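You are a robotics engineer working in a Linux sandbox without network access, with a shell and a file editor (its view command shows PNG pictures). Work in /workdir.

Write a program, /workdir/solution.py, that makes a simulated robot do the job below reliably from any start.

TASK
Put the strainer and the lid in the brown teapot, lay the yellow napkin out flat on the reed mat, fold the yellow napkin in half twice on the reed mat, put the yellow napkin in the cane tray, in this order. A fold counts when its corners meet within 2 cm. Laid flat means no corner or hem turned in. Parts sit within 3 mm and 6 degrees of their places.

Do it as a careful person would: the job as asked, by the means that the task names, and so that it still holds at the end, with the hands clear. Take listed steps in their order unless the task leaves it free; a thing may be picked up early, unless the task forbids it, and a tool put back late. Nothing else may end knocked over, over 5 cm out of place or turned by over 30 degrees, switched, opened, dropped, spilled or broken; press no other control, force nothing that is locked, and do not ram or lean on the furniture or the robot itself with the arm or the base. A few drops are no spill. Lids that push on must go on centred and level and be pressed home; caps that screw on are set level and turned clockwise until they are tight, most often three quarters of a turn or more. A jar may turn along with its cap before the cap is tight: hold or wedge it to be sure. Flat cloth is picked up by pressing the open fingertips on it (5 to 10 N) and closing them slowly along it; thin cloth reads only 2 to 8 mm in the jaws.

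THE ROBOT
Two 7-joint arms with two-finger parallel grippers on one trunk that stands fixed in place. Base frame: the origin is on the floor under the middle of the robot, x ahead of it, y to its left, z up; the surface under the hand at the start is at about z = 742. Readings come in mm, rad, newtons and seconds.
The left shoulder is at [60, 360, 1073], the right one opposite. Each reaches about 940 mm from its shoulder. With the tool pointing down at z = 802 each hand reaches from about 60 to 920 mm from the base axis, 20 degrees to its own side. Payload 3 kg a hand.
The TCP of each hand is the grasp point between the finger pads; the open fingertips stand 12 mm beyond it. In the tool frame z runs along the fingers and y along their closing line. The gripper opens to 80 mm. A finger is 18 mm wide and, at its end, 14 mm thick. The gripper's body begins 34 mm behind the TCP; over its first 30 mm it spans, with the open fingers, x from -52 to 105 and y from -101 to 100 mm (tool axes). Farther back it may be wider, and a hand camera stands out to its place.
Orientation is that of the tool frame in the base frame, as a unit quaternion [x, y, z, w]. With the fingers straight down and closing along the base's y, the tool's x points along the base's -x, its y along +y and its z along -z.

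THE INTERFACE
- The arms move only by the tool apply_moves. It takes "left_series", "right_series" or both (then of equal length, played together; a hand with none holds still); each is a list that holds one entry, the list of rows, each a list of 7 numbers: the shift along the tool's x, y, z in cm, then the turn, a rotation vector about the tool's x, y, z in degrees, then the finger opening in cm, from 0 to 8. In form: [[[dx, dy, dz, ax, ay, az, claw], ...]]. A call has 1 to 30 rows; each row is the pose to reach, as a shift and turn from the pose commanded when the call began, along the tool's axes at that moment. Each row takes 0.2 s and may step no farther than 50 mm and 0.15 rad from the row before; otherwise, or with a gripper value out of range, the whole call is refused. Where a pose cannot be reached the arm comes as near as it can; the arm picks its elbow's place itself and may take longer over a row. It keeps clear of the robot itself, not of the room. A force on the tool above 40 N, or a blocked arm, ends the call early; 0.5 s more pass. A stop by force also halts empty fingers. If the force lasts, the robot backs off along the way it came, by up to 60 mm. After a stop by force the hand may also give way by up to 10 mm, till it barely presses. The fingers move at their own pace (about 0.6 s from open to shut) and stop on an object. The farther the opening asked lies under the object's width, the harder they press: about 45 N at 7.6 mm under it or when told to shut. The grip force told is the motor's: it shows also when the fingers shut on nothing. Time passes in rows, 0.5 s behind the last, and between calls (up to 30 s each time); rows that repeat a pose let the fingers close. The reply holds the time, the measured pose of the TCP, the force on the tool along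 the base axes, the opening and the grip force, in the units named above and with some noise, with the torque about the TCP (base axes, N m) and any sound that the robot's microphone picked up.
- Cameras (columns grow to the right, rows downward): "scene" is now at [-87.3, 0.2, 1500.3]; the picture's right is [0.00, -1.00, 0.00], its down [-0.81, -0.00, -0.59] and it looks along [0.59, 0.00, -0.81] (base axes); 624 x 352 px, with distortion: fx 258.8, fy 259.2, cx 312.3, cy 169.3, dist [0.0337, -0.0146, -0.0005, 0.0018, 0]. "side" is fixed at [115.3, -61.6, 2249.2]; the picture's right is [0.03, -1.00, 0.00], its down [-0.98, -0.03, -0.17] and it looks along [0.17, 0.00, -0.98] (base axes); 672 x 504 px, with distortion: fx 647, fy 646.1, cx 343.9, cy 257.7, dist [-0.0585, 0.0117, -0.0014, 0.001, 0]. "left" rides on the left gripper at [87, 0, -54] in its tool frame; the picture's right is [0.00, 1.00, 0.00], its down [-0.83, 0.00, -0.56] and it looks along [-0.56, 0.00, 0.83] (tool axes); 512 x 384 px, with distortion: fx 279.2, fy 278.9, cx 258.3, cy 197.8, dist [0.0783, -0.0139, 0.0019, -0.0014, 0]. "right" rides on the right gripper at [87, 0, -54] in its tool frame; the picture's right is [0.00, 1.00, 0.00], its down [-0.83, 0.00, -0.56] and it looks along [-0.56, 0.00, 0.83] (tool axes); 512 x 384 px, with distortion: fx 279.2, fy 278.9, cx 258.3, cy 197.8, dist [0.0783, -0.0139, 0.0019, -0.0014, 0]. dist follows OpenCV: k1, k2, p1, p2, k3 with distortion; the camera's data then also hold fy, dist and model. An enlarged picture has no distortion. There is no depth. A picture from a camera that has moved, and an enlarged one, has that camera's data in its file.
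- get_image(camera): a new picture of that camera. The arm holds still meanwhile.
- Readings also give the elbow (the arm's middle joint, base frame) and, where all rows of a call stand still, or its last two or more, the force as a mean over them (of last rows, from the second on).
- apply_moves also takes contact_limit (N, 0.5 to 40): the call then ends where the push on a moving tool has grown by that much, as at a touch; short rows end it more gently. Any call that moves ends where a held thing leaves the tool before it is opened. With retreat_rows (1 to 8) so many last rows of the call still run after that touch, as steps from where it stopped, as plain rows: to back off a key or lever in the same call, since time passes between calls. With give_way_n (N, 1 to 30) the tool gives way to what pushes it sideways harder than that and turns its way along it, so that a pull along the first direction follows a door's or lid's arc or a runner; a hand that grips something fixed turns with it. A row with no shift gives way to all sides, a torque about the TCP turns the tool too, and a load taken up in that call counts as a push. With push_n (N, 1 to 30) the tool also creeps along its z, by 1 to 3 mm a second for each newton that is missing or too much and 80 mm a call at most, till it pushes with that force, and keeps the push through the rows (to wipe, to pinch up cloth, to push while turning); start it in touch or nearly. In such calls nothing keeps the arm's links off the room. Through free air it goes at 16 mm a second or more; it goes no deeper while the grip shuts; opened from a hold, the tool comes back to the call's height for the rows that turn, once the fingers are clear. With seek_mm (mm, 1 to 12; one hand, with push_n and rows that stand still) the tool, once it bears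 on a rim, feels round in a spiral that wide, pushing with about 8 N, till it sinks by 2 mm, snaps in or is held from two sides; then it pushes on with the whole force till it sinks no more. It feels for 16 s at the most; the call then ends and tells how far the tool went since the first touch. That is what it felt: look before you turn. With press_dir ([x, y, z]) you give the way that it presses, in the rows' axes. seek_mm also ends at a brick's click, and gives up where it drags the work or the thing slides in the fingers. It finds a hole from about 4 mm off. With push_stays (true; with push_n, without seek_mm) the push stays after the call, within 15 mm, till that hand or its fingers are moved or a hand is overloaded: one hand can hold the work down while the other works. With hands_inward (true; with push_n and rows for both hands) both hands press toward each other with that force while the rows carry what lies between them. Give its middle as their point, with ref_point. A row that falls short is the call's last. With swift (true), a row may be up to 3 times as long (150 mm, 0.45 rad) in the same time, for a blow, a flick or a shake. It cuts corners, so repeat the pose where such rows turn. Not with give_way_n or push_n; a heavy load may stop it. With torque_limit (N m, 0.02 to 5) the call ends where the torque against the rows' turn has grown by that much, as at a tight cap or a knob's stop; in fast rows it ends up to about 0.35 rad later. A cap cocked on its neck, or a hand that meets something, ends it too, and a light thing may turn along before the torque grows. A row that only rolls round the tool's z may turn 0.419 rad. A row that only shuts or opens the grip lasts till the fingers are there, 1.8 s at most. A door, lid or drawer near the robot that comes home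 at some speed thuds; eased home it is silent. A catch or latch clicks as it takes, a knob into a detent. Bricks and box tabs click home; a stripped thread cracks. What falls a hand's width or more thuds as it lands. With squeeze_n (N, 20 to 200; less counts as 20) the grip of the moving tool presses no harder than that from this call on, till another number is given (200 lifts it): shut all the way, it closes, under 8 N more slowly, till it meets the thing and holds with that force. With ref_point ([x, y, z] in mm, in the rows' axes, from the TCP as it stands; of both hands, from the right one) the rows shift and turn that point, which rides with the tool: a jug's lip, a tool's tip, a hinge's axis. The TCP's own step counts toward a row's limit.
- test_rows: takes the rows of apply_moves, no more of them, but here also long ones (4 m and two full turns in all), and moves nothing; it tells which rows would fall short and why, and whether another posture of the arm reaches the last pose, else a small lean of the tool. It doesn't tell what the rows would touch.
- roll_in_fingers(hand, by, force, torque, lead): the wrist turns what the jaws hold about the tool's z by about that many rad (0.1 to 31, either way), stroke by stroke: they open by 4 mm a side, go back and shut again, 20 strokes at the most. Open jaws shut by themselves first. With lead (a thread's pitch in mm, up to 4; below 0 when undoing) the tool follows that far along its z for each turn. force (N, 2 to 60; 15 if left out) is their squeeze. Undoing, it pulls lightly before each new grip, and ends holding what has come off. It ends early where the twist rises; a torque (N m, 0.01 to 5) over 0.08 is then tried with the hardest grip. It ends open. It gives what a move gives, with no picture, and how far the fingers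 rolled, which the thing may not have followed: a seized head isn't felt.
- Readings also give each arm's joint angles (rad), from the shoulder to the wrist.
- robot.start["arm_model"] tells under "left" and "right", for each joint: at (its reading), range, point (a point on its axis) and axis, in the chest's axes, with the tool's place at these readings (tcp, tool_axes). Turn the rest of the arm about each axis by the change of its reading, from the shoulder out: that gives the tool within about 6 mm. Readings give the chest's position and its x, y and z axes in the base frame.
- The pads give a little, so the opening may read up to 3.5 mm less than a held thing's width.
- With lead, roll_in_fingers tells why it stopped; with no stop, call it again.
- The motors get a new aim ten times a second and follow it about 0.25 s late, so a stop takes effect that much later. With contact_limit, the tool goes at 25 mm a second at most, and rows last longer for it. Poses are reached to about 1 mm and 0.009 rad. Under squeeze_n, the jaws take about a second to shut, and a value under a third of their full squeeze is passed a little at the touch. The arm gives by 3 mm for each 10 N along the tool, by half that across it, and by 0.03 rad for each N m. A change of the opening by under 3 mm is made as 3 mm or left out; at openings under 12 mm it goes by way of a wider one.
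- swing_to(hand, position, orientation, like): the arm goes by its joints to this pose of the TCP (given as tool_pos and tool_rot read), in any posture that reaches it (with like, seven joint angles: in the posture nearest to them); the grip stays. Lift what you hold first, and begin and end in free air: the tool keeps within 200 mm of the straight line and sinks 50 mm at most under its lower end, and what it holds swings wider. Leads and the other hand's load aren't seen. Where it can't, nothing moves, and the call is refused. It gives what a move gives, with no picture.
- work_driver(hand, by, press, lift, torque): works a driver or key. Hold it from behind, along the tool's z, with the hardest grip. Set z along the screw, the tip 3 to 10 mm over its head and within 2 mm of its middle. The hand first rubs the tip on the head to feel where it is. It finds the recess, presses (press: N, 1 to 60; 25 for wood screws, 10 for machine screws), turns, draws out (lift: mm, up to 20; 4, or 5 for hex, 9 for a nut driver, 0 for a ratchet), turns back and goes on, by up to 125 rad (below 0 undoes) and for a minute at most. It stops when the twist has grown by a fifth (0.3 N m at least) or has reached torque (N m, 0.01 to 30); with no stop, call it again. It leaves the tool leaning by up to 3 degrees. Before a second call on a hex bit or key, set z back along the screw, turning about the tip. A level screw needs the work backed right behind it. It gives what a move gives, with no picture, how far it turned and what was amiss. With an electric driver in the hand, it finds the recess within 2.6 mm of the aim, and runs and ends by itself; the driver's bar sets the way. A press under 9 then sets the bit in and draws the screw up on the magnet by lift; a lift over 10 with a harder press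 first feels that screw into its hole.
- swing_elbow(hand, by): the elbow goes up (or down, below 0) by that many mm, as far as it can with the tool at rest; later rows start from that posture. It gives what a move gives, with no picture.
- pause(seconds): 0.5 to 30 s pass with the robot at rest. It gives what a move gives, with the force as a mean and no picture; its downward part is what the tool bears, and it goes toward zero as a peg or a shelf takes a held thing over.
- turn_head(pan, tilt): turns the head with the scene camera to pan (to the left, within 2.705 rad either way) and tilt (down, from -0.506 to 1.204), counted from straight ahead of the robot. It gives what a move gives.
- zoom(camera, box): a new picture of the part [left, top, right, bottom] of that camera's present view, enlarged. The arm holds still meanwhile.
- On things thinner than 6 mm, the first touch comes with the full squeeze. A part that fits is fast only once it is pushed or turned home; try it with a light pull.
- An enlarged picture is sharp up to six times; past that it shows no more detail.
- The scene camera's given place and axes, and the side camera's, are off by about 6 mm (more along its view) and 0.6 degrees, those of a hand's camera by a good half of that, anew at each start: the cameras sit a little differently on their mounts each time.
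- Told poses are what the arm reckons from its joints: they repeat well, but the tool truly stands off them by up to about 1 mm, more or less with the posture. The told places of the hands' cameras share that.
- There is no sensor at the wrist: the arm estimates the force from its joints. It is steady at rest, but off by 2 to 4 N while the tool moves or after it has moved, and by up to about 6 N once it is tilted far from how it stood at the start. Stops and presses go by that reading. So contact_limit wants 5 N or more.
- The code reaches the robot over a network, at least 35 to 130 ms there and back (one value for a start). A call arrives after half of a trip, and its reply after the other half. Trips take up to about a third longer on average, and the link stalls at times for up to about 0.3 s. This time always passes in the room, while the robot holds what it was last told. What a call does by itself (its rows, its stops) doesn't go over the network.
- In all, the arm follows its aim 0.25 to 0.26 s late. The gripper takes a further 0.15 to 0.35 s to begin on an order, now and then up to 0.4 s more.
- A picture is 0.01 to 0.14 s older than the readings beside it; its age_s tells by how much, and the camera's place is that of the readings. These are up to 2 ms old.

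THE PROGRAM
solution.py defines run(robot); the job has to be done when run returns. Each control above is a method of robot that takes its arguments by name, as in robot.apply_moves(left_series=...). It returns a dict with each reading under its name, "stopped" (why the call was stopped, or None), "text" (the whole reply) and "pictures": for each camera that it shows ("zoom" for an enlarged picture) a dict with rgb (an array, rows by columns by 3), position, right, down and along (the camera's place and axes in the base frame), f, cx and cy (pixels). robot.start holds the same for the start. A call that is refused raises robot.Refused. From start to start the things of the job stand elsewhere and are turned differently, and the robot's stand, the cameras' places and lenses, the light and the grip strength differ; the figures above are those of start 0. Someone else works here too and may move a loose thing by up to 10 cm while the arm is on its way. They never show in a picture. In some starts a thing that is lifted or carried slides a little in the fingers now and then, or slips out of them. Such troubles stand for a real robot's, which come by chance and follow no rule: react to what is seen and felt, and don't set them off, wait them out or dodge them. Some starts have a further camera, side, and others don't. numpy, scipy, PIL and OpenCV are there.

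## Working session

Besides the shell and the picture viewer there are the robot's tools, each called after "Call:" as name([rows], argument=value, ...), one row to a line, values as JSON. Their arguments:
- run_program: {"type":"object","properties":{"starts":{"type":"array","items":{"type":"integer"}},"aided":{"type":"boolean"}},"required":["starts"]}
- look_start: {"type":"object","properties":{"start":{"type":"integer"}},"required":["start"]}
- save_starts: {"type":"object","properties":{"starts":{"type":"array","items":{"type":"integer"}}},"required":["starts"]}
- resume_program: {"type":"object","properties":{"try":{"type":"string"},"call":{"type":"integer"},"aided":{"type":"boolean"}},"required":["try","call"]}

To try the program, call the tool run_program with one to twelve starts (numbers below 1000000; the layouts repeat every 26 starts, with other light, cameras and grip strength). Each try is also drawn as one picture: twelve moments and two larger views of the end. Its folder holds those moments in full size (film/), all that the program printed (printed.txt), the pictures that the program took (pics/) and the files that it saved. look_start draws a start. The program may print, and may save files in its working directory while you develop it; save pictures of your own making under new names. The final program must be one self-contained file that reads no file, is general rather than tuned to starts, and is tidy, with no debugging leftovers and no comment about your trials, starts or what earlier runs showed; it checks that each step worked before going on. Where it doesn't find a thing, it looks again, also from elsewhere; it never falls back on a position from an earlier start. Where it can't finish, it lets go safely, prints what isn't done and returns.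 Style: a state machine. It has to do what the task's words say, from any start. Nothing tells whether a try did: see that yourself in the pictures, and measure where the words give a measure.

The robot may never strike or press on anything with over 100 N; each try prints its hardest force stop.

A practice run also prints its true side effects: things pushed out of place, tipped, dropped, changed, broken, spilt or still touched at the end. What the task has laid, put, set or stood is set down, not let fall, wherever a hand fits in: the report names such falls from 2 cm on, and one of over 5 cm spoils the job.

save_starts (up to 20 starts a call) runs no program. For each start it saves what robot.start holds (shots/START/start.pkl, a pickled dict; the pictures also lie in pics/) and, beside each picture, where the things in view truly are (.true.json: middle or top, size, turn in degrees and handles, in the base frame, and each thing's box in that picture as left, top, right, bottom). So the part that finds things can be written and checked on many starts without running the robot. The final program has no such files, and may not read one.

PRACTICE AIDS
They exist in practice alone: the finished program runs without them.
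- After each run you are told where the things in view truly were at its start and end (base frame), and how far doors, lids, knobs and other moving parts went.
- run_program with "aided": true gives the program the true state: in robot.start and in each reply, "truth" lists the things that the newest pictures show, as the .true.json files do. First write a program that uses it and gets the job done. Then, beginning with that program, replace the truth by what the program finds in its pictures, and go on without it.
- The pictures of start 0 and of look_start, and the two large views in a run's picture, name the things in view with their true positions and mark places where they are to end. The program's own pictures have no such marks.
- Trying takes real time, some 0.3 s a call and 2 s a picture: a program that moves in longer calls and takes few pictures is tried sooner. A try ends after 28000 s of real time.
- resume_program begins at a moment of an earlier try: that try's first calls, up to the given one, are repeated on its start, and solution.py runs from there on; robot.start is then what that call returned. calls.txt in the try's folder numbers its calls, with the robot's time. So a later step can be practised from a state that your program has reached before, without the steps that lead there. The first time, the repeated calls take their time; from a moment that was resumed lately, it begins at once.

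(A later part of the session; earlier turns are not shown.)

```bash
cd /workdir/dev; cat p_outline.py p_shapes.py; cat tools/stages.py; cat x_lab.py; ls tools
```

```text
# ---------------------------------------------------------------- seeing the napkin

NAPKIN = 290.0
HEM_INSET = 28.0          # mm between a hem and the check line beside it
# Where the edge should be, the way out from there, and by how many mm it falls shorter than a flat edge may.
Flaw = namedtuple("Flaw", "point outward size")


def tint(rgb):
    """Red over green and green over blue, as logarithms: shading drops out of both."""
    light = np.log(rgb + 4)
    return light[..., :2] - light[..., 1:]


def disc(radius):
    return cv2.getStructuringElement(cv2.MORPH_ELLIPSE, (2 * int(radius) + 1,) * 2)


def line_through(points):
    """A point of the line that fits best, and its direction from the first point to the last."""
    middle = points.mean(0)
    direction = np.linalg.svd(points - middle, full_matrices=False)[2][0]
    return middle, direction * np.sign(direction @ (points[-1] - points[0]))


def crossing(one, other):
    (p, d), (q, e) = one, other
    return p + d * ((q - p) @ across(e)) / (d @ across(e))


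class Corner:
    """A tip of the outline with the two stretches of edge that leave it, one point a millimetre."""

    def __init__(self, tip, legs, directions, checked):
        self.tip, self.legs, self.directions, self.checked = tip, legs, directions, checked
        self.inward = unit(directions[0] + directions[1])


class Outline:
    """The napkin in a plan: its edge (one point a millimetre, anticlockwise), check lines and corners."""

    def __init__(self, plan, on_cane):
        self.plan = plan
        red, yellow = np.moveaxis(cv2.GaussianBlur(tint(plan.rgb), (0, 0), 0.7), -1, 0)
        pure = ((yellow > np.where(on_cane, 0.66, 0.56)) & (red > 0.03) & (red < 0.25) & plan.seen).astype(np.uint8)
        pure = cv2.morphologyEx(pure, cv2.MORPH_OPEN, disc(2 / plan.scale))
        cloth = np.where(on_cane, yellow > 0.58, (yellow + 2 * red > 0.55) & (yellow > 0.22))
        cloth &= plan.seen & (cv2.dilate(pure, disc(9 / plan.scale)) > 0)
        cloth = cv2.morphologyEx(cloth.astype(np.uint8), cv2.MORPH_CLOSE, disc(2 / plan.scale))
        rims = cv2.findContours(cloth, cv2.RETR_EXTERNAL, cv2.CHAIN_APPROX_NONE)[0]
        rim = max(rims, key=cv2.contourArea, default=None)
        self.area = 0.0 if rim is None else cv2.contourArea(rim) * plan.scale ** 2
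        self.found = self.area > 3000
        if not self.found:
            return
        self.mask = cv2.drawContours(np.zeros_like(cloth), [rim], -1, 1, -1)
        self.whole = bool(cv2.erode(plan.seen.astype(np.uint8), disc(3), borderValue=0)[self.mask > 0].all())
        self.middle = plan.points(np.argwhere(self.mask)[:, ::-1]).mean(0)
        self.lines = ((red - np.median(red[self.mask > 0])) * cv2.erode(self.mask, disc(2))).astype(np.float32)
        edge = gaussian_filter1d(plan.points(rim[:, 0]), 1.5, axis=0, mode="wrap")
        if cv2.contourArea(edge.astype(np.float32), True) < 0:
            edge = edge[::-1]
        edge = np.r_[edge, edge[:1]]
        walked = np.r_[0, np.cumsum(np.linalg.norm(np.diff(edge, axis=0), axis=1))]
        self.edge = np.stack([np.interp(np.arange(int(walked[-1])), walked, c) for c in edge.T], -1)
        self.corners = self.find_corners()

    def sample(self, image, points):
        uv = self.plan.pixels(points).astype(np.float32).reshape(-1, np.shape(points)[-2], 2)
        return cv2.remap(image, uv[..., 0], uv[..., 1], cv2.INTER_LINEAR).reshape(np.shape(points)[:-1])

    def bends(self, reach):
        """The turn of the edge at each point, in degrees; positive where it juts out."""
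        ahead, behind = np.roll(self.edge, -reach, 0) - self.edge, self.edge - np.roll(self.edge, reach, 0)
        return wrap(np.degrees(np.arctan2(ahead[:, 1], ahead[:, 0]) - np.arctan2(behind[:, 1], behind[:, 0])))

    def line_beside(self, start, direction, inward, length):
        """How plainly a check line runs beside this stretch of edge, as it does beside a hem."""
        steps, depths = np.arange(5.0, length, 2), np.arange(10, 46)
        best, inset = 0.0, 0
        for slant in np.linspace(-0.12, 0.12, 5):
            deep = depths[:, None] + slant * (steps - steps.mean())
            strips = [self.sample(self.lines, start + steps[:, None] * direction + (deep + shift)[..., None] * inward)
                      for shift in (-7, 0, 7)]
            crest = np.percentile(strips[1], 25, axis=1) - np.maximum(*(np.median(s, axis=1) for s in strips[::2]))
            if crest.max() > best:
                best, inset = crest.max(), depths[crest.argmax()]
        return best * np.interp(abs(inset - HEM_INSET), (5, 12), (1, 0))

    def find_corners(self):
        count, sharp, gentle = len(self.edge), self.bends(16), np.abs(self.bends(18))
        corners = []
        for i in np.flatnonzero((sharp > 45) & (sharp >= maximum_filter1d(sharp, 31, mode="wrap"))):
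            legs, lines = [], []
            for sign in (1, -1):
                index = (i + sign * np.arange(min(300, count // 2))) % count
                kink = gentle[index] * (np.arange(len(index)) > 26)
                first = int(np.argmax(kink > 24)) if (kink > 24).any() else len(index) - 1
                legs.append(self.edge[index[:first + int(np.argmax(kink[first:first + 22])) + 1]])
                lines.append(line_through(legs[-1][5:45]))
            directions = [line[1] for line in lines]
            square = abs(directions[0] @ directions[1]) < 0.35
            tip = crossing(*lines) if square else self.edge[i]
            checked = min(self.line_beside(tip, directions[k], directions[1 - k], min(len(legs[k]), 55)) for k in (0, 1))
            corners.append(Corner(tip, legs, directions, checked if square and dist(tip, self.edge[i]) < 10 else 0.0))
        return corners

    def tips(self):
        """The places on the edge where it juts out."""
        bends = self.bends(30)
        return np.flatnonzero((bends > 22) & (bends >= maximum_filter1d(bends, 41, mode="wrap")))

    def hems(self):
        """For each point of the edge, whether it runs straight with a check line beside it."""
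        count, straight = len(self.edge), np.abs(self.bends(24)) < 28
        plain = np.zeros(count, bool)
        for i in np.flatnonzero(straight)[::8]:
            index = np.arange(i - 22, i + 23) % count
            middle, direction = line_through(self.edge[index])
            plain[index] |= self.line_beside(middle - 25 * direction, direction, across(direction), 46) > 0.045
        return plain

    def box(self):
        """The middle of the smallest rectangle round it, and its short and long side as vectors."""
        points = cv2.boxPoints(cv2.minAreaRect(self.edge.astype(np.float32))).astype(float)
        return (points.mean(0), *sorted([points[1] - points[0], points[2] - points[1]], key=np.linalg.norm))

    def quad(self):
        """The four corners that the sides point to, anticlockwise, whatever became of the tips."""
        box = cv2.boxPoints(cv2.minAreaRect(self.edge.astype(np.float32))).astype(float)
        box = box[np.argsort([heading(p - self.middle) for p in box])]
        for _ in range(3):
            sides = []
            for a, b in zip(box, np.roll(box, -1, 0)):
                direction = unit(b - a)
                share, off = (self.edge - a) @ direction / dist(a, b), (self.edge - a) @ across(direction)
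                near = (np.abs(share - 0.5) < 0.33) & (np.abs(off) < 45)
                sides.append(line_through(self.edge[near][np.argsort(share[near])]) if near.sum() > 20 else (a, direction))
            box = np.array([crossing(sides[k - 1], sides[k]) for k in range(4)])
        return box

    def lengthwise(self):
        """Its corners as near right, far right, far left and near left, with a long side leading from the first."""
        quads = [np.roll(self.quad(), k, 0) for k in range(4)]
        quad = max(quads, key=lambda q: (dist(q[0], q[1]) > 0.75 * NAPKIN, q[1, 0] - q[0, 0]))
        tips = [min((c.tip for c in self.corners), key=lambda tip: dist(tip, p), default=p) for p in quad]
        return np.array([tip if dist(tip, p) < 16 else p for tip, p in zip(tips, quad)])

    def hem_course(self, a, b):
        """Where the hem from a to b should run, going by the check line beside it, and by how much the edge falls short."""
        direction, steps, depths = unit(b - a), np.arange(-9.0, dist(a, b) + 9, 3), np.arange(-25.0, 60)
        probes = a + steps[:, None, None] * direction + depths[:, None] * across(direction)
        lines = median_filter(self.sample(self.lines, probes), (9, 1)) * (np.abs(depths - HEM_INSET) < 19)
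        powers, weights = np.vander(steps / NAPKIN - 0.5, 4), lines.max(1).clip(0, 0.08) * 12
        fit = least_squares(lambda c: np.r_[weights * (powers @ c - depths[lines.argmax(1)]), c[:3] / 40],
                            [0, 0, 0, HEM_INSET], loss="cauchy", f_scale=2.0)
        margins = powers @ fit.x - depths[(self.sample(self.mask, probes) | (depths > 58)).argmax(1)]
        inset = np.clip(np.percentile(margins, 75), HEM_INSET - 3, HEM_INSET + 3)
        course = a + steps[:, None] * direction + (powers @ fit.x - inset)[:, None] * across(direction)
        return course, inset - margins * (np.median(weights) > 0.3)

    def flaws(self):
        """What is amiss at each corner (near right, far right, far left, near left) and along the hem after it."""
        quad = self.quad()
        quad = np.roll(quad, -int(np.argmin(quad.sum(1))), 0)
        courses, shortfalls = zip(*(self.hem_course(a, b) for a, b in zip(quad, np.roll(quad, -1, 0))))
        quad = np.array([crossing(line_through(courses[k - 1][-8:]), line_through(courses[k][:8])) for k in range(4)])
        missing = [max(-cv2.pointPolygonTest(self.edge.astype(np.float32), p.tolist(), True), 0) for p in quad]
        flaws = []
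        for k, (corner, course) in enumerate(zip(quad, courses)):
            ends = k, (k + 1) % 4
            clear = np.all([(course - quad[i]) @ unit(quad[j] - quad[i]) > 15 + 1.5 * missing[i] for i, j in (ends, ends[::-1])], 0)
            shortfall = gaussian_filter1d(shortfalls[k], 1.0) * clear
            flaws.append(Flaw(corner, unit(corner - self.middle), missing[k] - 10))
            flaws.append(Flaw(course[shortfall.argmax()], -across(unit(course[-1] - course[0])), shortfall.max() - 10))
        return flaws

    def inward(self, tip):
        return unit(self.edge[np.linalg.norm(self.edge - tip, axis=1) < 40].mean(0) - tip)

    def nearest(self, point):
        return self.edge[np.argmin(np.linalg.norm(self.edge - point, axis=1))]


# ---------------------------------------------------------------- seeing rigid things

# A level edge: points about its middle, their outward normals, and a shade that rises across it.
Shape = namedtuple("Shape", "points normals shade")


def blueness(rgb):
    return (rgb[..., 2] - rgb[..., 0]) / (rgb.mean() + 10)


def brightness(rgb):
    return np.sqrt(rgb.mean(-1) / (rgb.mean() + 10))


def darkness(rgb):
    return -3 * brightness(rgb)


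def not_brown(rgb):
    light = np.log(rgb + 8)
    return 2 * (light[..., 1] - light[..., 0])


def circle(radius, shade):
    normals = along(np.arange(0, 360, 4.0)).T
    return Shape(radius * normals, normals, shade)


def rectangle(size, shade):
    normals = along(np.repeat([0, 90, 180, 270], 40)).T
    slide = np.tile(np.linspace(-0.85, 0.85, 40), 4)[:, None] * normals[:, ::-1]
    return Shape((normals + slide) * size / 2, normals, shade)


def turned(shape, yaw):
    rotation = turn(UP, yaw)[:2, :2]
    return Shape(shape.points @ rotation.T, shape.normals @ rotation.T, shape.shade)


def match(plan, shape):
    """For each place in the plan, the share of the shape's edge that is seen when it is put there."""
    slope = np.array(np.gradient(cv2.GaussianBlur(shape.shade(plan.rgb), (0, 0), 1.0)))
    slope *= cv2.erode(plan.seen.astype(np.uint8), np.ones((5, 5))) / (np.linalg.norm(slope, axis=0) + 0.04)
    cells = np.round(shape.points / plan.scale).astype(int)
    half = np.abs(cells).max()
    kernels = np.zeros((2, 2 * half + 1, 2 * half + 1), np.float32)
    for kernel, part in zip(kernels, shape.normals.T):
        np.add.at(kernel, tuple((cells + half).T), part / len(cells))
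    return sum(cv2.filter2D(s, -1, k, borderType=cv2.BORDER_CONSTANT) for s, k in zip(slope, kernels))


def best_place(plan, score):
    return plan.points(np.unravel_index(score.argmax(), score.shape)[::-1]), float(score.max())


def edge_pixels(view, shape, middle, reach):
    """Where the shade rises most within reach of each point of the shape: the pixels and whose they are."""
    steps = np.linspace(-reach, reach, 41)
    probes = middle[:2] + shape.points[:, None] + steps[:, None] * shape.normals[:, None]
    uv = view.pixels(np.dstack([probes, np.full(probes.shape[:2], middle[2])])).astype(np.float32)
    rise = gaussian_filter1d(cv2.remap(shape.shade(view.rgb), uv[..., 0], uv[..., 1], cv2.INTER_LINEAR), 2.0, order=1)
    rise *= ((uv > 1) & (uv < view.size - 2)).all((1, 2))[:, None]
    top = rise.max(1)
    index = np.flatnonzero((top > 0.3 * np.percentile(top, 85)) & (top > 0) & (np.abs(rise.argmax(1) - 20) < 18))
    weight = np.maximum(rise[index] - 0.7 * top[index, None], 0) * (np.abs(np.arange(41) - rise[index].argmax(1)[:, None]) < 7)
    return (uv[index] * weight[..., None]).sum(1) / weight.sum(1)[:, None], index


def edge_misses(view, pixels, shape, index, middle):
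    return ((view.on_plane(pixels, middle[2]) - middle[:2] - shape.points[index]) * shape.normals[index]).sum(1)


def fit_circle(view, shape, middle, give):
    """The circle's middle, its height free by about give mm, and the share of its edge that fits."""
    guess = middle = np.array(middle, float)
    for reach in (5.0, 2.5):
        pixels, index = edge_pixels(view, shape, middle, reach)
        if len(index) < 12:
            return middle, 0.0
        fit = least_squares(lambda m: np.r_[edge_misses(view, pixels, shape, index, m), (m[2] - guess[2]) / give],
                            middle, loss="cauchy", f_scale=0.5)
        middle = fit.x
    return middle, float((np.abs(fit.fun[:-1]) < 0.8).sum() / len(shape.points))


def find_rectangle(view, shape, near, half, yaws):
    """The middle and yaw of the rectangle, and the share of its edge that is seen."""
    plan = Plan(view, near, half, near[2], 5.0)
    (middle, share), yaw = max(((best_place(plan, match(plan, turned(shape, yaw))), yaw) for yaw in yaws),
                               key=lambda found: found[0][1])
    return at(middle, near[2]), yaw, share


def calibrate(views, shape, middle, yaw):
    """Fits the mat's place and the mounting errors of both hand cameras to the mat's edges in all views."""
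    likely = np.r_[np.tile([2.5, 2.5, 4.5, 0.22, 0.22, 0.22], 2), np.full(3 * len(views), 0.6)]

    def mounts(x):
        return {"left": x[3:9], "right": x[9:15]}

    def corrected(x):
        return [view.remounted(mounts(x)[hand] + np.r_[sway, 0, 0, 0])
                for (hand, view), sway in zip(views, x[15:].reshape(-1, 3))]

    def misses(x):
        return np.concatenate([edge_misses(view, pixels, turned(shape, x[2]), index, at(x, middle[2])) / 1.5
                               for view, (pixels, index) in zip(corrected(x), edges) if len(index)])

    x = np.r_[middle[:2], yaw, np.zeros(len(likely))]
    for reach in (22.0, 7.0):
        edges = [edge_pixels(view, turned(shape, x[2]), at(x, middle[2]), reach) for view in corrected(x)]
        x = least_squares(lambda v: np.r_[np.arctan(misses(v)), v[3:] / likely], x).x
    return x[:2], mounts(x), float(np.mean(np.abs(misses(x)) < 0.7))

def snap(j,tag,hands=HANDS):
    for h in hands:
        r=j.arms.call('get_image',camera=h); cv2.imwrite(f's{NCALL[0]:03d}_{tag}_{h}.png',r['pictures'][h]['rgb'][:,:,::-1])
hands_=hands
def after1(robot):
    j=revive(Spy(robot),'/workdir/runs/018_start9/memo0171_look_at_smoothing.pkl'); j.cures=np.zeros(8,int)
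    j.crease_side=along(55.); j.top=[0,3]; j.folds=1; j.napkin_at=np.array([608.,-8]); STATE[0]='lab'; return j
def flat9(robot):
    j=revive(Spy(robot),'/workdir/runs/018_start9/memo0171_look_at_smoothing.pkl'); j.cures=np.zeros(8,int); STATE[0]='lab'; return j
def zsnap(j,tag,h,w=96):
    r=j.arms.call('zoom',camera=h,box=[256-w,int(310-w*.75),256+w,min(int(310+w*.75),384)]); cv2.imwrite(f's{NCALL[0]:03d}_{tag}_{h}.png',r['pictures']['zoom']['rgb'][:,:,::-1])
    log('SNAP',tag,j.arms.pose(h)[0],j.arms.force(h),'o',j.arms.opening(h),cloth())
def variant():
    p='/workdir/dev/queue.txt'; q=open(p).read().split(); open(p,'w').write(' '.join(q[1:])); log('VARIANT',q[0]); return q[0]
def rel(tag,d,pairs):
    C=C4(); s=across(d)
    log('REL',tag,*[f"{a}-{b}:{np.array([(C[a]-C[b])[:2]@d,(C[a]-C[b])[:2]@s,(C[a]-C[b])[2]])}" for a,b in pairs],'| z',C[:,2]-742,cloth()[:30])
def pr(left,right,tilt,inset,inset_r=None):
    u=unit(left-right); left=left-inset*u; right=right+(inset if inset_r is None else inset_r)*u
    return Pair((left+right)/2,heading(u),dist(left,right),tilt)
def sh(p,v): return p._replace(middle=p.middle+v)
def both(j,tag,w=96):
    for h in HANDS: zsnap(j,tag,h,w)
def scoop2(j,src,d,pin=28,g0=36,depth=3,tag=None):
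    a=j.arms; P=lambda c:sh(src,d*(pin-c/2))
    ok=a.move(j.joined(j.pair_approach(P(g0),g0)))
    a.move(j.joined([j.pair_stop(P(g0),-depth,g0,3)]*2))
    log('pressed',ok,hands())
    a.move(j.joined([j.pair_stop(P(c),-depth,c,3) for c in (*np.arange(g0-4,0,-4),0,0,0)]))
    j.lift(j.joined([j.pair_stop(P(0),5,step=3)]*2+[j.pair_stop(sh(P(0),8*d),22,step=8)]),rest=2)
    if tag: both(j,tag+'grip')
def arc(j,src,dst,d,pin=28,over=0,end=5):
    p,q=sh(src,d*pin),sh(dst,d*(over-pin)); R=dist(p.middle,q.middle)/2
    return j.arms.move(j.joined([j.pair_stop(blend(p,q,s/2),z*R,step=22) for s,z in ((.3,.45),(.65,.75),(1,.9),(1.35,.8),(1.65,.55),(1.9,.22))]+[j.pair_stop(q,end+6,step=10),j.pair_stop(q,end,step=4)]),rest=1)
def letgo(j,dst,d,pin=28,over=0,end=5,claw=24):
    q=sh(dst,d*(over-pin))
    j.arms.move(j.joined([j.pair_stop(q,end,claw)]*3+[j.pair_stop(q,45,claw,12)]))
def flatten(j,dst,d,back=60,wide=72,depth=1.5):
    a=j.arms; P=lambda c:sh(dst,d*(c/2-back))
    a.move(j.joined([j.pair_stop(P(0),45,4.0),j.pair_stop(P(0),8,4.0,14),j.pair_stop(P(0),-depth,4.0,3),j.pair_stop(P(0),-depth,4.0)]))
    log('pressed',hands())
    a.move(j.joined([j.pair_stop(P(c),-depth,c,9) for c in np.linspace(4,wide,10)[1:]]+[j.pair_stop(P(wide),-depth,wide)]*2+[j.pair_stop(P(wide),45,wide,12)]))
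def look(j,tag):
    HOOK['did']=tag; j.napkin_at=C4()[:,:2].mean(0); j.napkin=j.see_napkin()
def sweep(j,dst,d,pin=28,over=0,end=4,claw=30,far=52):
    q=sh(dst,d*(over-pin))
    j.arms.move(j.joined([j.pair_stop(q,end,claw)]*3+[j.pair_stop(sh(q,far*d),end,claw,9),j.pair_stop(sh(q,far*d),45,claw,12)]))
def flatten2(j,dst,d,back=60,wide=72,depth=3,lean=2.):
    a=j.arms; R=turn(at(across(d),0),-lean)
    def S(c,above,step=35):
        s=j.pair_stop(sh(dst,d*(c/2-back)),above,c,step)
        return {h:t._replace(rotation=R@t.rotation,position=t.position+UP*(c/2+7)*np.sin(np.radians(lean))) for h,t in s.items()}
    a.move(j.joined([S(4,45),S(4,8,14),S(4,-depth,3),S(4,-depth)]))
    log('pressed',hands())
    a.move(j.joined([S(c,-depth,9) for c in np.linspace(4,wide,10)[1:]]+[S(wide,-depth)]*2+[S(wide,45,12)]))
def one(j,h,hem,d,c,pin,above,step=3,lean=0.,yaw=None):
    yaw=min((heading(d)+90,heading(d)-90),key=lambda y:abs(j.arms.roll(h,hem,y))) if yaw is None else yaw
    R=turn(at(across(d),0),-lean)@tool(yaw); spot=hem+d*(pin-c/2)
    return To(at(spot-FINGERTIP*R[:2,2],MAT_Z+above+fingertip_drop(R,c)),R,float(c),step)
def zs(j,tag,h,w=110):
    r=j.arms.call('zoom',camera=h,box=[256-w,max(384-int(1.5*w),0),256+w,384]); cv2.imwrite(f's{NCALL[0]:03d}_{tag}_{h}.png',r['pictures']['zoom']['rgb'][:,:,::-1])
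    log('SNAP',tag,j.arms.pose(h)[0],j.arms.force(h),'o',j.arms.opening(h),cloth())
def fold1h(j,h,src,dst,pairs,pin=28,lean=4.,end=6,tag='g'):
    a=j.arms; d=unit(dst-src); yaw=min((heading(d)+90,heading(d)-90),key=lambda y:max(abs(a.roll(h,src,y)),abs(a.roll(h,dst,y))))
    S=lambda c,above,step=3,pin=pin,lean=lean:one(j,h,src,d,c,pin,above,step,lean,yaw)
    c0=pin+8; L=dist(src,dst); R=L/2-pin
    a.travel({h:S(c0,130,45),other(h):j.eyes.parked(other(h),min(src,dst,key=lambda p:SIDE[h]*p[1]))})
    a.move({h:[S(c0,30,40),S(c0,6,14),S(c0,-3),S(c0,-3)]})
    a.move({h:[S(c,-3) for c in (*np.arange(c0-4,0,-4),0,0,0)]})
    j.lift({h:[S(0,5),S(0,22,8,pin+8,0)]},rest=1); zs(j,tag+'grip',h,200); rel('grip',d,pairs)
    arc=[S(0,z*R,22,pin+s*R,0) for s,z in ((.3,.45),(.65,.8),(1,.97),(1.35,.8),(1.65,.55),(1.9,.22))]
    a.move({h:arc[:2]},rest=1); zs(j,tag+'mid',h,255)
    a.move({h:arc[2:5]},rest=1); zs(j,tag+'late',h,255); rel('late',d,pairs)
    a.move({h:arc[5:]+[S(0,end+6,10,L-pin,0),S(0,end,4,L-pin,0)]},rest=1); zs(j,tag+'end',h,255); rel('end',d,pairs)
    a.move({h:[S(14,end,3,L-pin+7,0)]*3+[S(14,35,12,L-pin+7,0)]},rest=1); zs(j,tag+'open',h,255); rel('open',d,pairs)
    I=lambda c,above,step:S(c,above,step,L-pin-27+c,-2.)
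    a.move({h:[I(4,35,20),I(4,10,14),I(4,0,3),I(4,0,3)]+[I(c,0,9) for c in np.linspace(4,62,9)[1:]]+[I(62,0,3)]*2+[I(62,45,12)]},rest=1); zs(j,tag+'iron',h,255); rel('iron',d,pairs)
def pats(j,a_,b_,inward,n,d,pairs,depth=-1.,back=7.,hand=None,tag='pat'):
    a=j.arms; u=unit(b_-a_); mid=(a_+b_)/2; h=hand or HANDS[int(mid[1]<-30)]
    yaw=min((heading(u)+90,heading(u)-90),key=lambda y:abs(a.roll(h,mid,y))); R=tool(yaw); L=dist(a_,b_)
    ss=sorted(np.linspace(-L/2+22,L/2-22,n),key=abs)
    P=lambda s,z,step:To(at(mid+s*u+back*inward,MAT_Z+FINGERTIP+z),R,14.,step)
    a.travel({h:P(0,140,45),other(h):j.eyes.parked(other(h),min(a_,b_,key=lambda p:SIDE[h]*p[1]))})
    for s in ss:
        a.move({h:[P(s,26,45),P(s,12,14),P(s,depth,4),P(s,depth,4)]}); log('pat',s,hands())
        a.move({h:[P(s,26,14)]}); rel(f'{tag}{s:.0f}',d,pairs)
    return h
def end2(robot):
    j=flat9(robot); a=j.arms; tips={h:a.pose(h)[0][:2]+FINGERTIP*a.pose(h)[1][:2,2] for h in HANDS}
    e=pr(tips['left'],tips['right'],18,0); d=along(e.angle-90); dst=sh(e,22*d); j.folds=2; j.crease_side=-d
    return j,dst,d,[(0,2),(1,2),(3,2)]
def stp(j,dst,d,A,c,above,step=35,lean=0.):
    R=turn(at(across(d),0),-lean); s=j.pair_stop(sh(dst,d*(A+c/2)),above,c,step)
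    return {h:t._replace(rotation=R@t.rotation,position=t.position+UP*(c/2+7)*np.sin(np.radians(abs(lean)))) for h,t in s.items()}
def release(j,dst,d,over=6,end=6,claw=24):
    a=j.arms; A=over-28
    a.move(j.joined([stp(j,dst,d,A,c,end,4) for c in (0,8,16,claw,claw)]+[stp(j,dst,d,A,claw,45,12)]))
def iron2(j,dst,d,back=60,wide=72,depth=0,lean=2.):
    a=j.arms; S=lambda c,z,s=35:stp(j,dst,d,-back,c,z,s,lean)
    a.move(j.joined([S(4,45),S(4,12,14),S(4,-depth,3),S(4,-depth)]+[S(c,-depth,9) for c in np.linspace(4,wide,10)[1:]]+[S(wide,-depth)]*2+[S(wide,45,12)]),rest=1)
def go1(j,h,tip,din,pin,c,lean=0.):
    j.arms.travel({h:one(j,h,tip,din,c,pin,140,45,lean),other(h):j.eyes.parked(other(h),tip)})
def iron1(j,h,tip,din,pin=50,wide=58,depth=0,lean=2.):
    S=lambda c,z,s=35:one(j,h,tip,din,c,pin,z,s,lean)
    j.arms.move({h:[S(4,40),S(4,12,14),S(4,-depth,3),S(4,-depth)]+[S(c,-depth,9) for c in np.linspace(4,wide,9)[1:]]+[S(wide,-depth)]*2+[S(wide,35,12)]},rest=1)
def knead(j,h,tip,din,cover=8,c0=26,c1=3,depth=0,lean=0.,tag='k',reopen=True):
    S=lambda c,z,s=35:one(j,h,tip,din,c,cover+c0,z,s,lean); a=j.arms
    a.move({h:[S(c0,35),S(c0,16,14),S(c0,-depth,4),S(c0,-depth)]},rest=1); log(hands()); zs(j,tag+'press',h,130)
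    a.move({h:[S(c,-depth,4) for c in np.linspace(c0,c1,6)[1:]]},rest=2); zs(j,tag+'shut',h,130)
    a.move({h:([S(c,-depth,4) for c in np.linspace(c1,c0,6)[1:]]+[S(c0,-depth)]*2 if reopen else [])+[S(c0,35,10)]},rest=1); zs(j,tag+'off',h,130)
def packet9(robot):
    j=revive(Spy(robot),'/workdir/runs/048_start9/memo_end.pkl'); STATE[0]='lab'; j.folds=2; j.napkin_at=np.array([628.,-43]); return j
def own(tag,d=None):
    C=C4(); D=np.linalg.norm(C[:,None]-C,axis=-1).max(); D2=np.linalg.norm((C[:,None]-C)[...,:2],axis=-1).max()
    if d is None:
        n=TRUTH['yellow napkin']; d=turn(UP,-45)[:2,:2]@unit(C[:,:2].mean(0)-np.array(n['centre'][:2]))
    s=across(d); log('OWN',tag,*[np.array([(c-C[1])[:2]@d,(c-C[1])[:2]@s,c[2]-742]).round().astype(int) for c in C],f'3D {D:.0f} xy {D2:.0f}',JOB[0].arms.opening('right'))
def stow_lab(j,pin=22,c0=31,creep=0,lagrows=1,dip=4,press=2,high=62,off=0,pics=True,tag=''):
    arms=a=j.arms; table=j.table; hand='right'
    middle, *sides = j.napkin.box()
    side = max(sides, key=lambda s: abs(unit(s) @ j.crease_side))
    outward, direction = unit(side) * np.sign(side @ j.crease_side), along(table.tray_yaw - 90)
    op=across(outward)*np.sign(across(outward)@(C4()[:,:2].mean(0)-middle))
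    edge = j.napkin.nearest(middle + outward * np.linalg.norm(side) / 2+off*op)
    end = table.tray - 50 * along(table.tray_yaw) + (NAPKIN / 4 - pin + 8) * direction
    swing = wrap(heading(direction) - heading(outward))
    yaw = min((heading(outward) + 90, heading(outward) - 90), key=lambda y: max(abs(arms.roll(hand, edge, y)), abs(arms.roll(hand, end, y + swing))))
    D=lambda: -turn(UP,yaw_of(a.pose(hand)[1])-yaw)[:2,:2]@outward
    R = turn(at(across(outward), 0), dip) @ arms.leaned(hand, at(edge, 760), tool(yaw))
    z = MAT_Z + fingertip_drop(R, c0) - press
    cs=np.r_[np.arange(c0,2.9,-3.1),0]; n=len(cs)
    P=lambda k: edge-(pin+creep*k/(n-1)-cs[k]/2)*outward
    arms.travel({hand: To(at(P(0), SAFE_HEIGHT), R, c0), other(hand): j.eyes.parked(other(hand), edge)})
    arms.move({hand: [To(at(P(0), z + 30)), To(at(P(0), z + 10), step=12), To(at(P(0), z), step=3)]},rest=1); own('pressed',D()); log(hands()[60:])
    arms.move({hand: [To(at(P(int(np.clip(k-lagrows,0,n-1))), z), claw=float(cs[min(k,n-1)])) for k in range(1,n+lagrows+2)]}); own('shut',D()); pics and snap(j,tag+'shut',[hand])
    g=P(n-1); j.lift({hand: [To(at(g, z + 30), step=10)]}, rest=1); own('lift',D())
    knots = np.array([g, edge + 10 * outward + 30 * direction, end - 290 * direction, end - 230 * direction])
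    way = []
    for share in np.linspace(0, 1, 9)[1:]:
        point = at(np.array([1, 3, 3, 1]) * share ** np.arange(4) * (1 - share) ** np.arange(3, -1, -1) @ knots, MAT_Z + FINGERTIP + 40+(high-62)*share)
        way.append(To(point, arms.leaned(hand, point, tool(yaw + swing * min(1.4 * share, 1))), step=20))
    tail=((170, MAT_Z + 62, 20), (90, MAT_Z + 62, 20), (15, TRAY_Z + 28, 18), (0, TRAY_Z + 9, 8)) if high<70 else \
         ((170, MAT_Z + high, 20), (115, MAT_Z + high, 20),(85,TRAY_Z+min(high,105),15),(45,TRAY_Z+60,15), (15, TRAY_Z + 28, 15), (0, TRAY_Z + 9, 8))
    way += [To(at(end - s * direction, z + FINGERTIP), step=step) for s, z, step in tail]
    for k0,k1 in [(0,8)]+[(k,k+1) for k in range(8,len(way))]:
        a.move({hand:way[k0:k1]}); own(f'tow{k1}',D())
        if pics and k1 in(8,10,12): snap(j,f'{tag}tow{k1}',[hand])
    arms.move({hand: [To(claw=24.0), To(), To(at(end, TRAY_Z + 50), step=10),To(at(end, SAFE_HEIGHT), step=25)]}); own('away',D()); snap(j,tag+'away',[hand])cat: tools/stages.py: No such file or directory
ls: cannot access 'tools': No such file or directory
```

```bash
cd /workdir; ls tools; cat tools/stages.py tools/seq.py tools/sub.py tools/common.py tools/tagged.py tools/cz.py; ls runs | tail -15; ls runs/053_start104 | head -50
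```

```text
b.sh
big.py
common.py
corn2.py
corners.py
cz.py
drawn.py
ex.py
fake.py
flaws.py
folds.py
hand.py
mk.sh
mont.py
naps.py
ov2.py
overview.py
plans.py
quaderr.py
reach.py
rows.py
seq.py
smoke.py
snaps.py
stages.py
sub.py
tagged.py
import sys,glob,re,json,numpy as np
np.set_printoptions(precision=0,suppress=True,linewidth=220)
def folds(f):
    cur=None; var=''
    for l in open(f):
        if 'VARIANT' in l: var=l.split('VARIANT')[1].strip()
        if 'STATE fold_' in l: cur=dict(kind=l.split()[-1],var=var,st={})
        elif cur is not None and ' QUAD ' in l: cur['Q']=np.array(json.loads(l.split('QUAD')[1]))
        elif cur is not None and ' STAGE ' in l:
            m=re.search(r'STAGE (\S+) (.*)',l); cur['st'][m[1]]={k:np.array(v) for k,v in json.loads(m[2]).items()}
            if m[1]=='done':
                if 'grip' in cur['st']: yield cur
                cur=None
def i(v): return '('+','.join(f'{x:.0f}' for x in v)+')'
if __name__=='__main__':
  for kind in('fold_once','fold_again'):
    print(kind)
    for f in sorted(glob.glob(f'/workdir/runs/{sys.argv[1]}*/log.txt')):
        for c in folds(f):
            if c['kind']!=kind: continue
            Q=c['Q']; d=(Q[1:3].mean(0)-Q[[0,3]].mean(0)); d/=np.linalg.norm(d); s=np.array([-d[1],d[0]]); M=np.array([[*d,0],[*s,0],[0,0,1]])
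            S=c['st']; C0=S['start']['C']; last=[k for k in S if k.startswith('arc')][-1]
            out=[f.split('start')[1].split('/')[0].rjust(3),'V'+c['var'],'o',str(S['grip']['o'].tolist())]
            if kind=='fold_once':
                idx=[np.linalg.norm(C0[:,:2]-q,axis=1).argmin() for q in Q]
                out+=['len',i([np.linalg.norm(C0[idx[a]]-C0[idx[b]]) for a,b in((0,1),(3,2),(0,3),(1,2))])]
                for a,b,h in((0,1,'R'),(3,2,'L')):
                    a,b=idx[a],idx[b]
                    out+=['|',h,'tip',i(M@(S['grip']['C'][a]-S['grip'][h])),'drag',i((M@(S[last]['C'][b]-C0[b]))[:2]),'sw',i((M@(S['done']['C'][b]-S[last]['C'][b]))[:2]),'err',i(M@(S['done']['C'][a]-S['done']['C'][b]))]
            else:
                o=np.argsort(C0[:,:2]@d); src,dst=o[:2],o[2:]; h='R' if (C0[src,:2].mean(0)-Q.mean(0))@s<0 else 'L'
                out+=[h,'pre',i(M@(C0[src[0]]-C0[src[1]])),i(M@(C0[dst[0]]-C0[dst[1]])),'tips',*[i(M@(S['grip']['C'][a]-S['grip'][h])) for a in src],'drag',*[i((M@(S[last]['C'][b]-C0[b]))[:2]) for b in dst],'end',*[i(M@(S['done']['C'][a]-S['done']['C'][dst].mean(0))) for a in (*src,dst[0])]]
            print(*out)
import sys,glob,re
for f in sorted(glob.glob(f'/workdir/runs/{sys.argv[1]}*/log.txt')):
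    out=[]
    for l in open(f):
        m=re.search(r'\[(\d+) (\d+)s.*NAPKIN after (\S*) area (\d+).*flaws (\[.*?\])? open (\S+) near (\d+) all (\d+)',l)
        if m:
            d=m[3]; x=f"{d}:{m[6][1:] if m[6][0]=='0' else m[6]}"
            if m[5]: x+='/'+str(int(max(map(float,m[5][1:-1].split()))))
            if d[:4] in('fold','stow'): x+=f"({m[7] if d=='fold_once' else m[8]})@{m[2]}"
            if not out or out[-1].split('@')[0]!=x.split('@')[0]: out.append(x)
        elif 'STUCK' in l or 'CRASH' in l: out.append(l.strip()[:70])
        elif 'pinch False' in l: out.append('MISS')
        elif 'slide False' in l: out.append('noslide')
        elif 'part_slipped' in l: out.append('slip')
        elif ' DONE ' in l: out.append('DONE')
        elif 'STOP' in l and 'as much as' not in l and 'held thing' not in l: out.append('STOP')
        elif ' END ' in l: out.append('END'+l.split('END')[1][:2]+' t='+l.split()[1])
    print(f.split('/')[-2][4:],' '.join(out)); print()
def sub(p,*pairs):
    p=f'/workdir/dev/{p}.py'; s=open(p).read()
    for a,b in pairs:
        assert s.count(a)==1,(p,a,s.count(a)); s=s.replace(a,b)
    open(p,'w').write(s)
def between(p,a,b,new):
    f=f'/workdir/dev/{p}.py'; s=open(f).read(); i=s.index(a); j=s.index(b,i) if b else len(s); open(f,'w').write(s[:i]+new+s[j:])
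import sys, glob, pickle, numpy as np, cv2, re
def load(*parts):
    ns={}; exec(compile(''.join(open(f'/workdir/dev/{p}.py').read() for p in parts),'parts','exec'),ns); return ns
def mkview(ns,d):
    v=ns['View'].__new__(ns['View']); v.__dict__.update(d); v.rgb=v.rgb.astype(np.float32); return v
def sheet(ims,cols,out='/tmp/m.png',w=None):
    if w: ims=[cv2.resize(i,(w,int(w*i.shape[0]/i.shape[1])),interpolation=cv2.INTER_AREA) for i in ims]
    H=max(i.shape[0] for i in ims); W=max(i.shape[1] for i in ims); o=[]
    for i in ims:
        if i.ndim==2: i=np.dstack([i]*3)
        c=np.zeros((H,W,3),np.uint8); c[:i.shape[0],:i.shape[1]]=i; o.append(c)
    while len(o)%cols: o.append(o[0]*0)
    cv2.imwrite(out,np.vstack([np.hstack(o[k:k+cols]) for k in range(0,len(o),cols)]))
np.set_printoptions(precision=2, suppress=True, linewidth=200)
def allns(): return load('p_head','p_core','p_shapes','p_outline','p_eyes','p_teapot','p_cloth','p_fold','p_job')
def C(T,n): t=T[n]; return np.array(t.get('centre') or t['top'],float)
def bgr(rgb): return np.clip(rgb[:,:,::-1],0,255).astype(np.uint8).copy()
def label(im,t,y=14): cv2.putText(im,t,(2,y),0,.45,(0,0,0),3); cv2.putText(im,t,(2,y),0,.45,(255,255,255),1); return im
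def ld(ns,f): d=pickle.load(open(f,'rb')); d['v']=mkview(ns,d['view']); return d
import sys; sys.path.insert(0,'/workdir/tools')
from common import *
ns=allns()
# tagged.py cols width half RUNGLOB did1,did2 : plan views of the napkin after those steps, true corners marked
cols,w,half=map(int,sys.argv[1:4]); ims=[]
for run in sys.argv[4].split(','):
  for r in sorted(glob.glob(f'/workdir/runs/{run}')):
    for f in sorted(glob.glob(r+'/v*napkin.pkl')):
        d=ld(ns,f)
        if d['did'] not in sys.argv[5].split(','): continue
        Cn=np.array(d['truth']['yellow napkin']['own_corners'],float)
        p=ns['Plan'](d['v'],d['c'],half,744,2*half/w); im=bgr(p.rgb*1.0)
        for k,c in enumerate(Cn):
            ray=c-d['v'].position; q=d['v'].position+ray*(744-d['v'].position[2])/ray[2]
            u=p.pixels(q).astype(int); cv2.circle(im,tuple(map(int,u)),2,[(0,0,255),(0,160,0),(255,0,0),(255,0,255)][k],-1)
        im=np.ascontiguousarray(im[::-1,::-1]); label(im,r.split('/')[-1][4:]+' '+d['did']+str([round(c[2]-742) for c in Cn])); ims.append(im)
sheet(ims,cols)
import sys; sys.path.insert(0,'/workdir/tools')
from common import *
ns=allns()
# cz.py cols width half RUN starts did : close plans about each cluster of true corners
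cols,w,half=map(int,sys.argv[1:4]); ims=[]
for st in sys.argv[5].split(','):
  for r in sorted(glob.glob(f'/workdir/runs/{sys.argv[4]}_start{st}')):
    seen=set()
    for f in sorted(glob.glob(r+'/v*napkin.pkl')):
        d=ld(ns,f)
        if d['did'] not in sys.argv[6].split(',') or d['did'] in seen: continue
        Cn=np.array(d['truth']['yellow napkin']['own_corners'],float); groups=[]
        if d['truth']['yellow napkin']['lies_open']>.8 and d['did'].startswith('fold'): continue
        seen.add(d['did'])
        for c in Cn[np.argsort(-Cn[:,1])]:
            if all(np.linalg.norm(c-g)>60 for g in groups): groups.append(c)
        for g in groups:
            m=Cn[np.linalg.norm(Cn-g,axis=1)<60].mean(0)[:2]; m=m+.35*half*ns['unit'](d['c']-m)
            p=ns['Plan'](d['v'],m,half,744,2*half/w); im=bgr(p.rgb*1.15)
            for k,c in enumerate(Cn):
                ray=c-d['v'].position; q=d['v'].position+ray*(744-d['v'].position[2])/ray[2]
                cv2.circle(im,tuple(map(int,p.pixels(q))),2,[(0,0,255),(0,160,0),(255,0,0),(255,0,255)][k],-1)
            im=np.ascontiguousarray(im[::-1,::-1]); label(im,st+' '+d['did'][-5:]+str([round(c[2]-742) for c in Cn if np.linalg.norm(c-g)<60])); ims.append(im)
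sheet(ims,cols)
050_start9
051_start9
052_start9
053_start104
053_start106
053_start108
053_start109
053_start112
053_start116
053_start117
053_start119
053_start120
053_start124
053_start127
053_start129
calls.txt
film
film.png
log.txt
memo0011_find_part.pkl
memo0041_find_part.pkl
memo0064_find_part.pkl
memo0083_spread.pkl
memo0095_spread.pkl
memo0107_spread.pkl
memo0117_spread.pkl
memo0129_spread.pkl
memo0137_spread.pkl
memo0144_spread.pkl
memo0151_spread.pkl
memo0158_spread.pkl
memo0164_spread.pkl
memo0182_check_fold.pkl
memo0188_check_fold.pkl
memo0207_check_fold.pkl
memo0219_check_stowed.pkl
memo0222_spread.pkl
pics
printed.txt
solution.py
v0001_survey_scene.pkl
v0003_survey_right.pkl
v0005_survey_right.pkl
v0007_survey_left.pkl
v0009_survey_left.pkl
v0011_survey_right.pkl
v0013_find_part_left.pkl
v0016_pick_part_left.pkl
v0019_pick_part_left.pkl
v0027_pick_part_right.pkl
v0030_pick_part_right.pkl
v0035_seat_part_right.pkl
v0041_check_seat_right.pkl
v0043_find_part_left.pkl
v0046_pick_part_left.pkl
v0049_pick_part_left.pkl
v0057_pick_part_right.pkl
v0060_pick_part_right.pkl
v0066_find_part_left.pkl
v0069_pick_part_right.pkl
v0072_pick_part_right.pkl
v0077_seat_part_right.pkl
v0083_check_seat_right.pkl
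v0085_spread_napkin.pkl
v0098_spread_napkin.pkl
```

```bash
cd /workdir; python3 tools/stages.py 053 2>&1 | cut -c1-220 | head -120
```

```text
fold_once
104 V o [2.3, 1.9] len (287,289,276,294) | R tip (0,-8,-3) drag (5,0) sw (2,3) err (1,-3,0) | L tip (1,8,-10) drag (-6,1) sw (-1,-1) err (4,-16,14)
106 V o [1.6, 1.6] len (287,287,286,275) | R tip (-0,-6,4) drag (3,-4) sw (1,-2) err (2,-0,2) | L tip (-0,14,-1) drag (-5,2) sw (-0,-2) err (-4,9,1)
108 V o [0.9, 2.5] len (289,276,289,289) | R tip (-0,-15,-12) drag (5,1) sw (-0,1) err (-16,-7,9) | L tip (-0,-4,-5) drag (-1,-2) sw (-2,-0) err (-5,-13,-1)
109 V o [2.3, 1.9] len (294,293,294,291) | R tip (0,-13,-12) drag (4,-0) sw (-3,2) err (-16,-8,11) | L tip (-1,16,-13) drag (-1,-3) sw (-0,-1) err (4,-3,9)
112 V o [1.9, 1.9] len (290,292,291,290) | R tip (-1,1,-1) drag (-2,1) sw (1,1) err (-1,14,0) | L tip (-1,10,-14) drag (1,-1) sw (-1,-2) err (-9,5,12)
112 V o [1.9, 1.9] len (287,283,290,280) | R tip (-1,-14,7) drag (-1,-5) sw (-1,-1) err (11,8,5) | L tip (-1,8,-12) drag (6,3) sw (2,-2) err (-14,-0,4)
116 V o [2.1, 2.0] len (286,295,295,271) | R tip (-0,-2,7) drag (1,-11) sw (-3,-8) err (-2,-9,-3) | L tip (-1,13,-13) drag (-3,0) sw (0,0) err (5,-8,9)
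117 V o [2.2, 1.9] len (291,291,296,291) | R tip (-0,-12,-11) drag (-4,-1) sw (-2,-1) err (7,9,10) | L tip (0,11,-12) drag (1,-1) sw (1,-2) err (-11,10,11)
119 V o [1.6, 2.0] len (285,283,280,287) | R tip (-0,-13,-12) drag (3,1) sw (0,-2) err (-14,-4,8) | L tip (0,0,4) drag (-2,-0) sw (-3,-0) err (2,-12,6)
120 V o [2.0, 1.6] len (283,291,285,287) | R tip (0,-15,-3) drag (-2,1) sw (-1,-0) err (-4,-0,-2) | L tip (-1,9,-10) drag (6,-1) sw (-1,-2) err (-15,1,11)
124 V o [2.3, 2.0] len (293,283,289,284) | R tip (-0,-15,-12) drag (-8,-5) sw (0,0) err (13,7,8) | L tip (0,10,-13) drag (7,-5) sw (1,-2) err (-14,15,5)
127 V o [1.9, 1.9] len (285,278,282,276) | R tip (0,-11,-13) drag (7,2) sw (1,-0) err (1,7,9) | L tip (-0,7,-12) drag (0,1) sw (-1,0) err (0,12,13)
129 V o [1.8, 2.1] len (285,275,286,282) | R tip (-1,-10,-11) drag (4,-2) sw (-4,-2) err (-0,6,11) | L tip (-0,-0,3) drag (5,1) sw (5,-5) err (-7,8,0)
fold_again
104 V o [2.3, 1.5] L pre (-17,-4,-14) (-2,-0,0) tips (-8,5,-13) (1,14,4) drag (5,-5) (5,-8) end (-13,5,14) (-4,10,-0) (-2,1,-0)
106 V o [1.9, 1.9] R pre (0,0,2) (-4,-1,-1) tips (0,-9,12) (-0,-12,-4) drag (-1,7) (-1,7) end (19,4,-0) (5,3,4) (-2,-0,-0)
108 V o [2.2, 8.1] L pre (-14,5,1) (-6,15,-9) tips (-0,7,-13) (1,2,-2) drag (19,-3) (21,-2) end (-8,1,1) (-11,3,1) (-4,6,-3)
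109 V o [2.7, 1.5] L pre (-3,-2,-10) (-7,16,-11) tips (-2,9,-14) (-1,8,3) drag (0,-8) (-0,-1) end (-4,4,10) (3,8,2) (-4,4,-1)
112 V o [1.9, 2.7] R pre (-15,-1,-1) (-4,-9,-12) tips (0,-10,-1) (1,-9,-6) drag (1,1) (1,-4) end (4,2,7) (-7,8,4) (-2,-2,-1)
116 V o [2.2, 9.9] L pre (-8,-5,-9) (-8,2,3) tips (-0,3,-3) (1,13,-3) drag (-4,-4) (-2,-4) end (-1,-4,7) (-2,7,3) (-5,1,0)
117 V o [1.9, 2.2] R pre (-9,7,-10) (-9,-10,-11) tips (-0,-5,-14) (-1,-20,5) drag (1,1) (-1,-3) end (-1,6,14) (9,-4,-0) (-4,-3,-0)
119 V o [2.2, 1.8] L pre (-11,-3,-6) (-4,13,-8) tips (-0,17,-3) (-0,9,6) drag (4,-4) (7,1) end (-8,9,8) (9,3,4) (-4,4,-0)
120 V o [1.6, 3.2] R pre (-1,3,-2) (-1,-15,-11) tips (-0,-10,-9) (0,-10,-5) drag (-4,6) (-5,2) end (3,-6,6) (1,-8,2) (-1,-5,-0)
124 V o [1.6, 2.0] R pre (-6,14,-9) (-15,-14,-5) tips (-0,4,-2) (2,-11,-13) drag (10,4) (10,6) end (-7,4,4) (-13,-18,-4) (-9,-8,-2)
127 V o [1.6, 2.2] R pre (-7,1,-9) (-12,1,-13) tips (0,-10,-14) (-1,-13,9) drag (4,7) (8,2) end (-6,-4,17) (3,-5,6) (-8,3,-2)
129 V o [1.8, 7.5] R pre (-6,-1,-12) (-6,-7,0) tips (-2,-13,-13) (2,-10,10) drag (-7,1) (3,4) end (-151,129,3) (-0,-4,-1) (-8,-5,-1)
```

```bash
cd /workdir; cat dev/x_var.py; ls dev; for r in runs/0[2-5]*; do v=$(grep -h VARIANT $r/log.txt 2>/dev/null | sed 's/.*VARIANT//' | tr '\n' ' '); [ -n "$v" ] && echo "$(basename $r) $v"; done | cut -c1-150 | head -70; for r in 045 046 047; do echo $r; python3 tools/stages.py $r | cut -c1-200 | head -16; done
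```

```text
ARCS={0:ARC,1:((0.3,0.36),(0.65,0.68),(1.0,0.86),(1.35,0.62),(1.65,0.36),(1.88,0.15)),2:((0.3,0.45),(0.65,0.8),(1.0,1.0),(1.35,0.72),(1.65,0.42),(1.88,0.17))}
V={80:0,91:1,86:2,98:0,83:1,78:2,90:0,93:1,94:2,101:0,103:2,81:1}.get(START,0); ARC=ARCS[V]; log('VARIANT',V)
base0.py
d_draw.py
d_job.py
d_log.py
d_resume.py
d_trace.py
e1.py
e2.py
e3.py
e4.py
e5.py
e6.py
p_cloth.py
p_core.py
p_eyes.py
p_fold.py
p_head.py
p_job.py
p_outline.py
p_shapes.py
p_teapot.py
queue.txt
t1.py
x1.py
x2.py
x3.py
x4.py
x5.py
x_again.py
x_exp.py
x_film.py
x_lab.py
x_until.py
x_var.py
030_start9  A 
031_start9  B 
034_start101  0 
034_start103  2 
034_start78  2 
034_start80  0 
034_start81  1 
034_start83  1 
034_start86  2 
034_start90  0 
034_start91  1 
034_start93  1 
034_start94  2 
034_start98  0 
042_start9  0,3,19 
043_start9  0,7,19 
044_start9  -1,5,19 
045_start9  0.7,3,14 
046_start9  0.7,3,26 
050_start9  high=110 
051_start9  creep=6,high=165 
045
fold_once
fold_again
046
fold_once
fold_again
047
fold_once
fold_again
```

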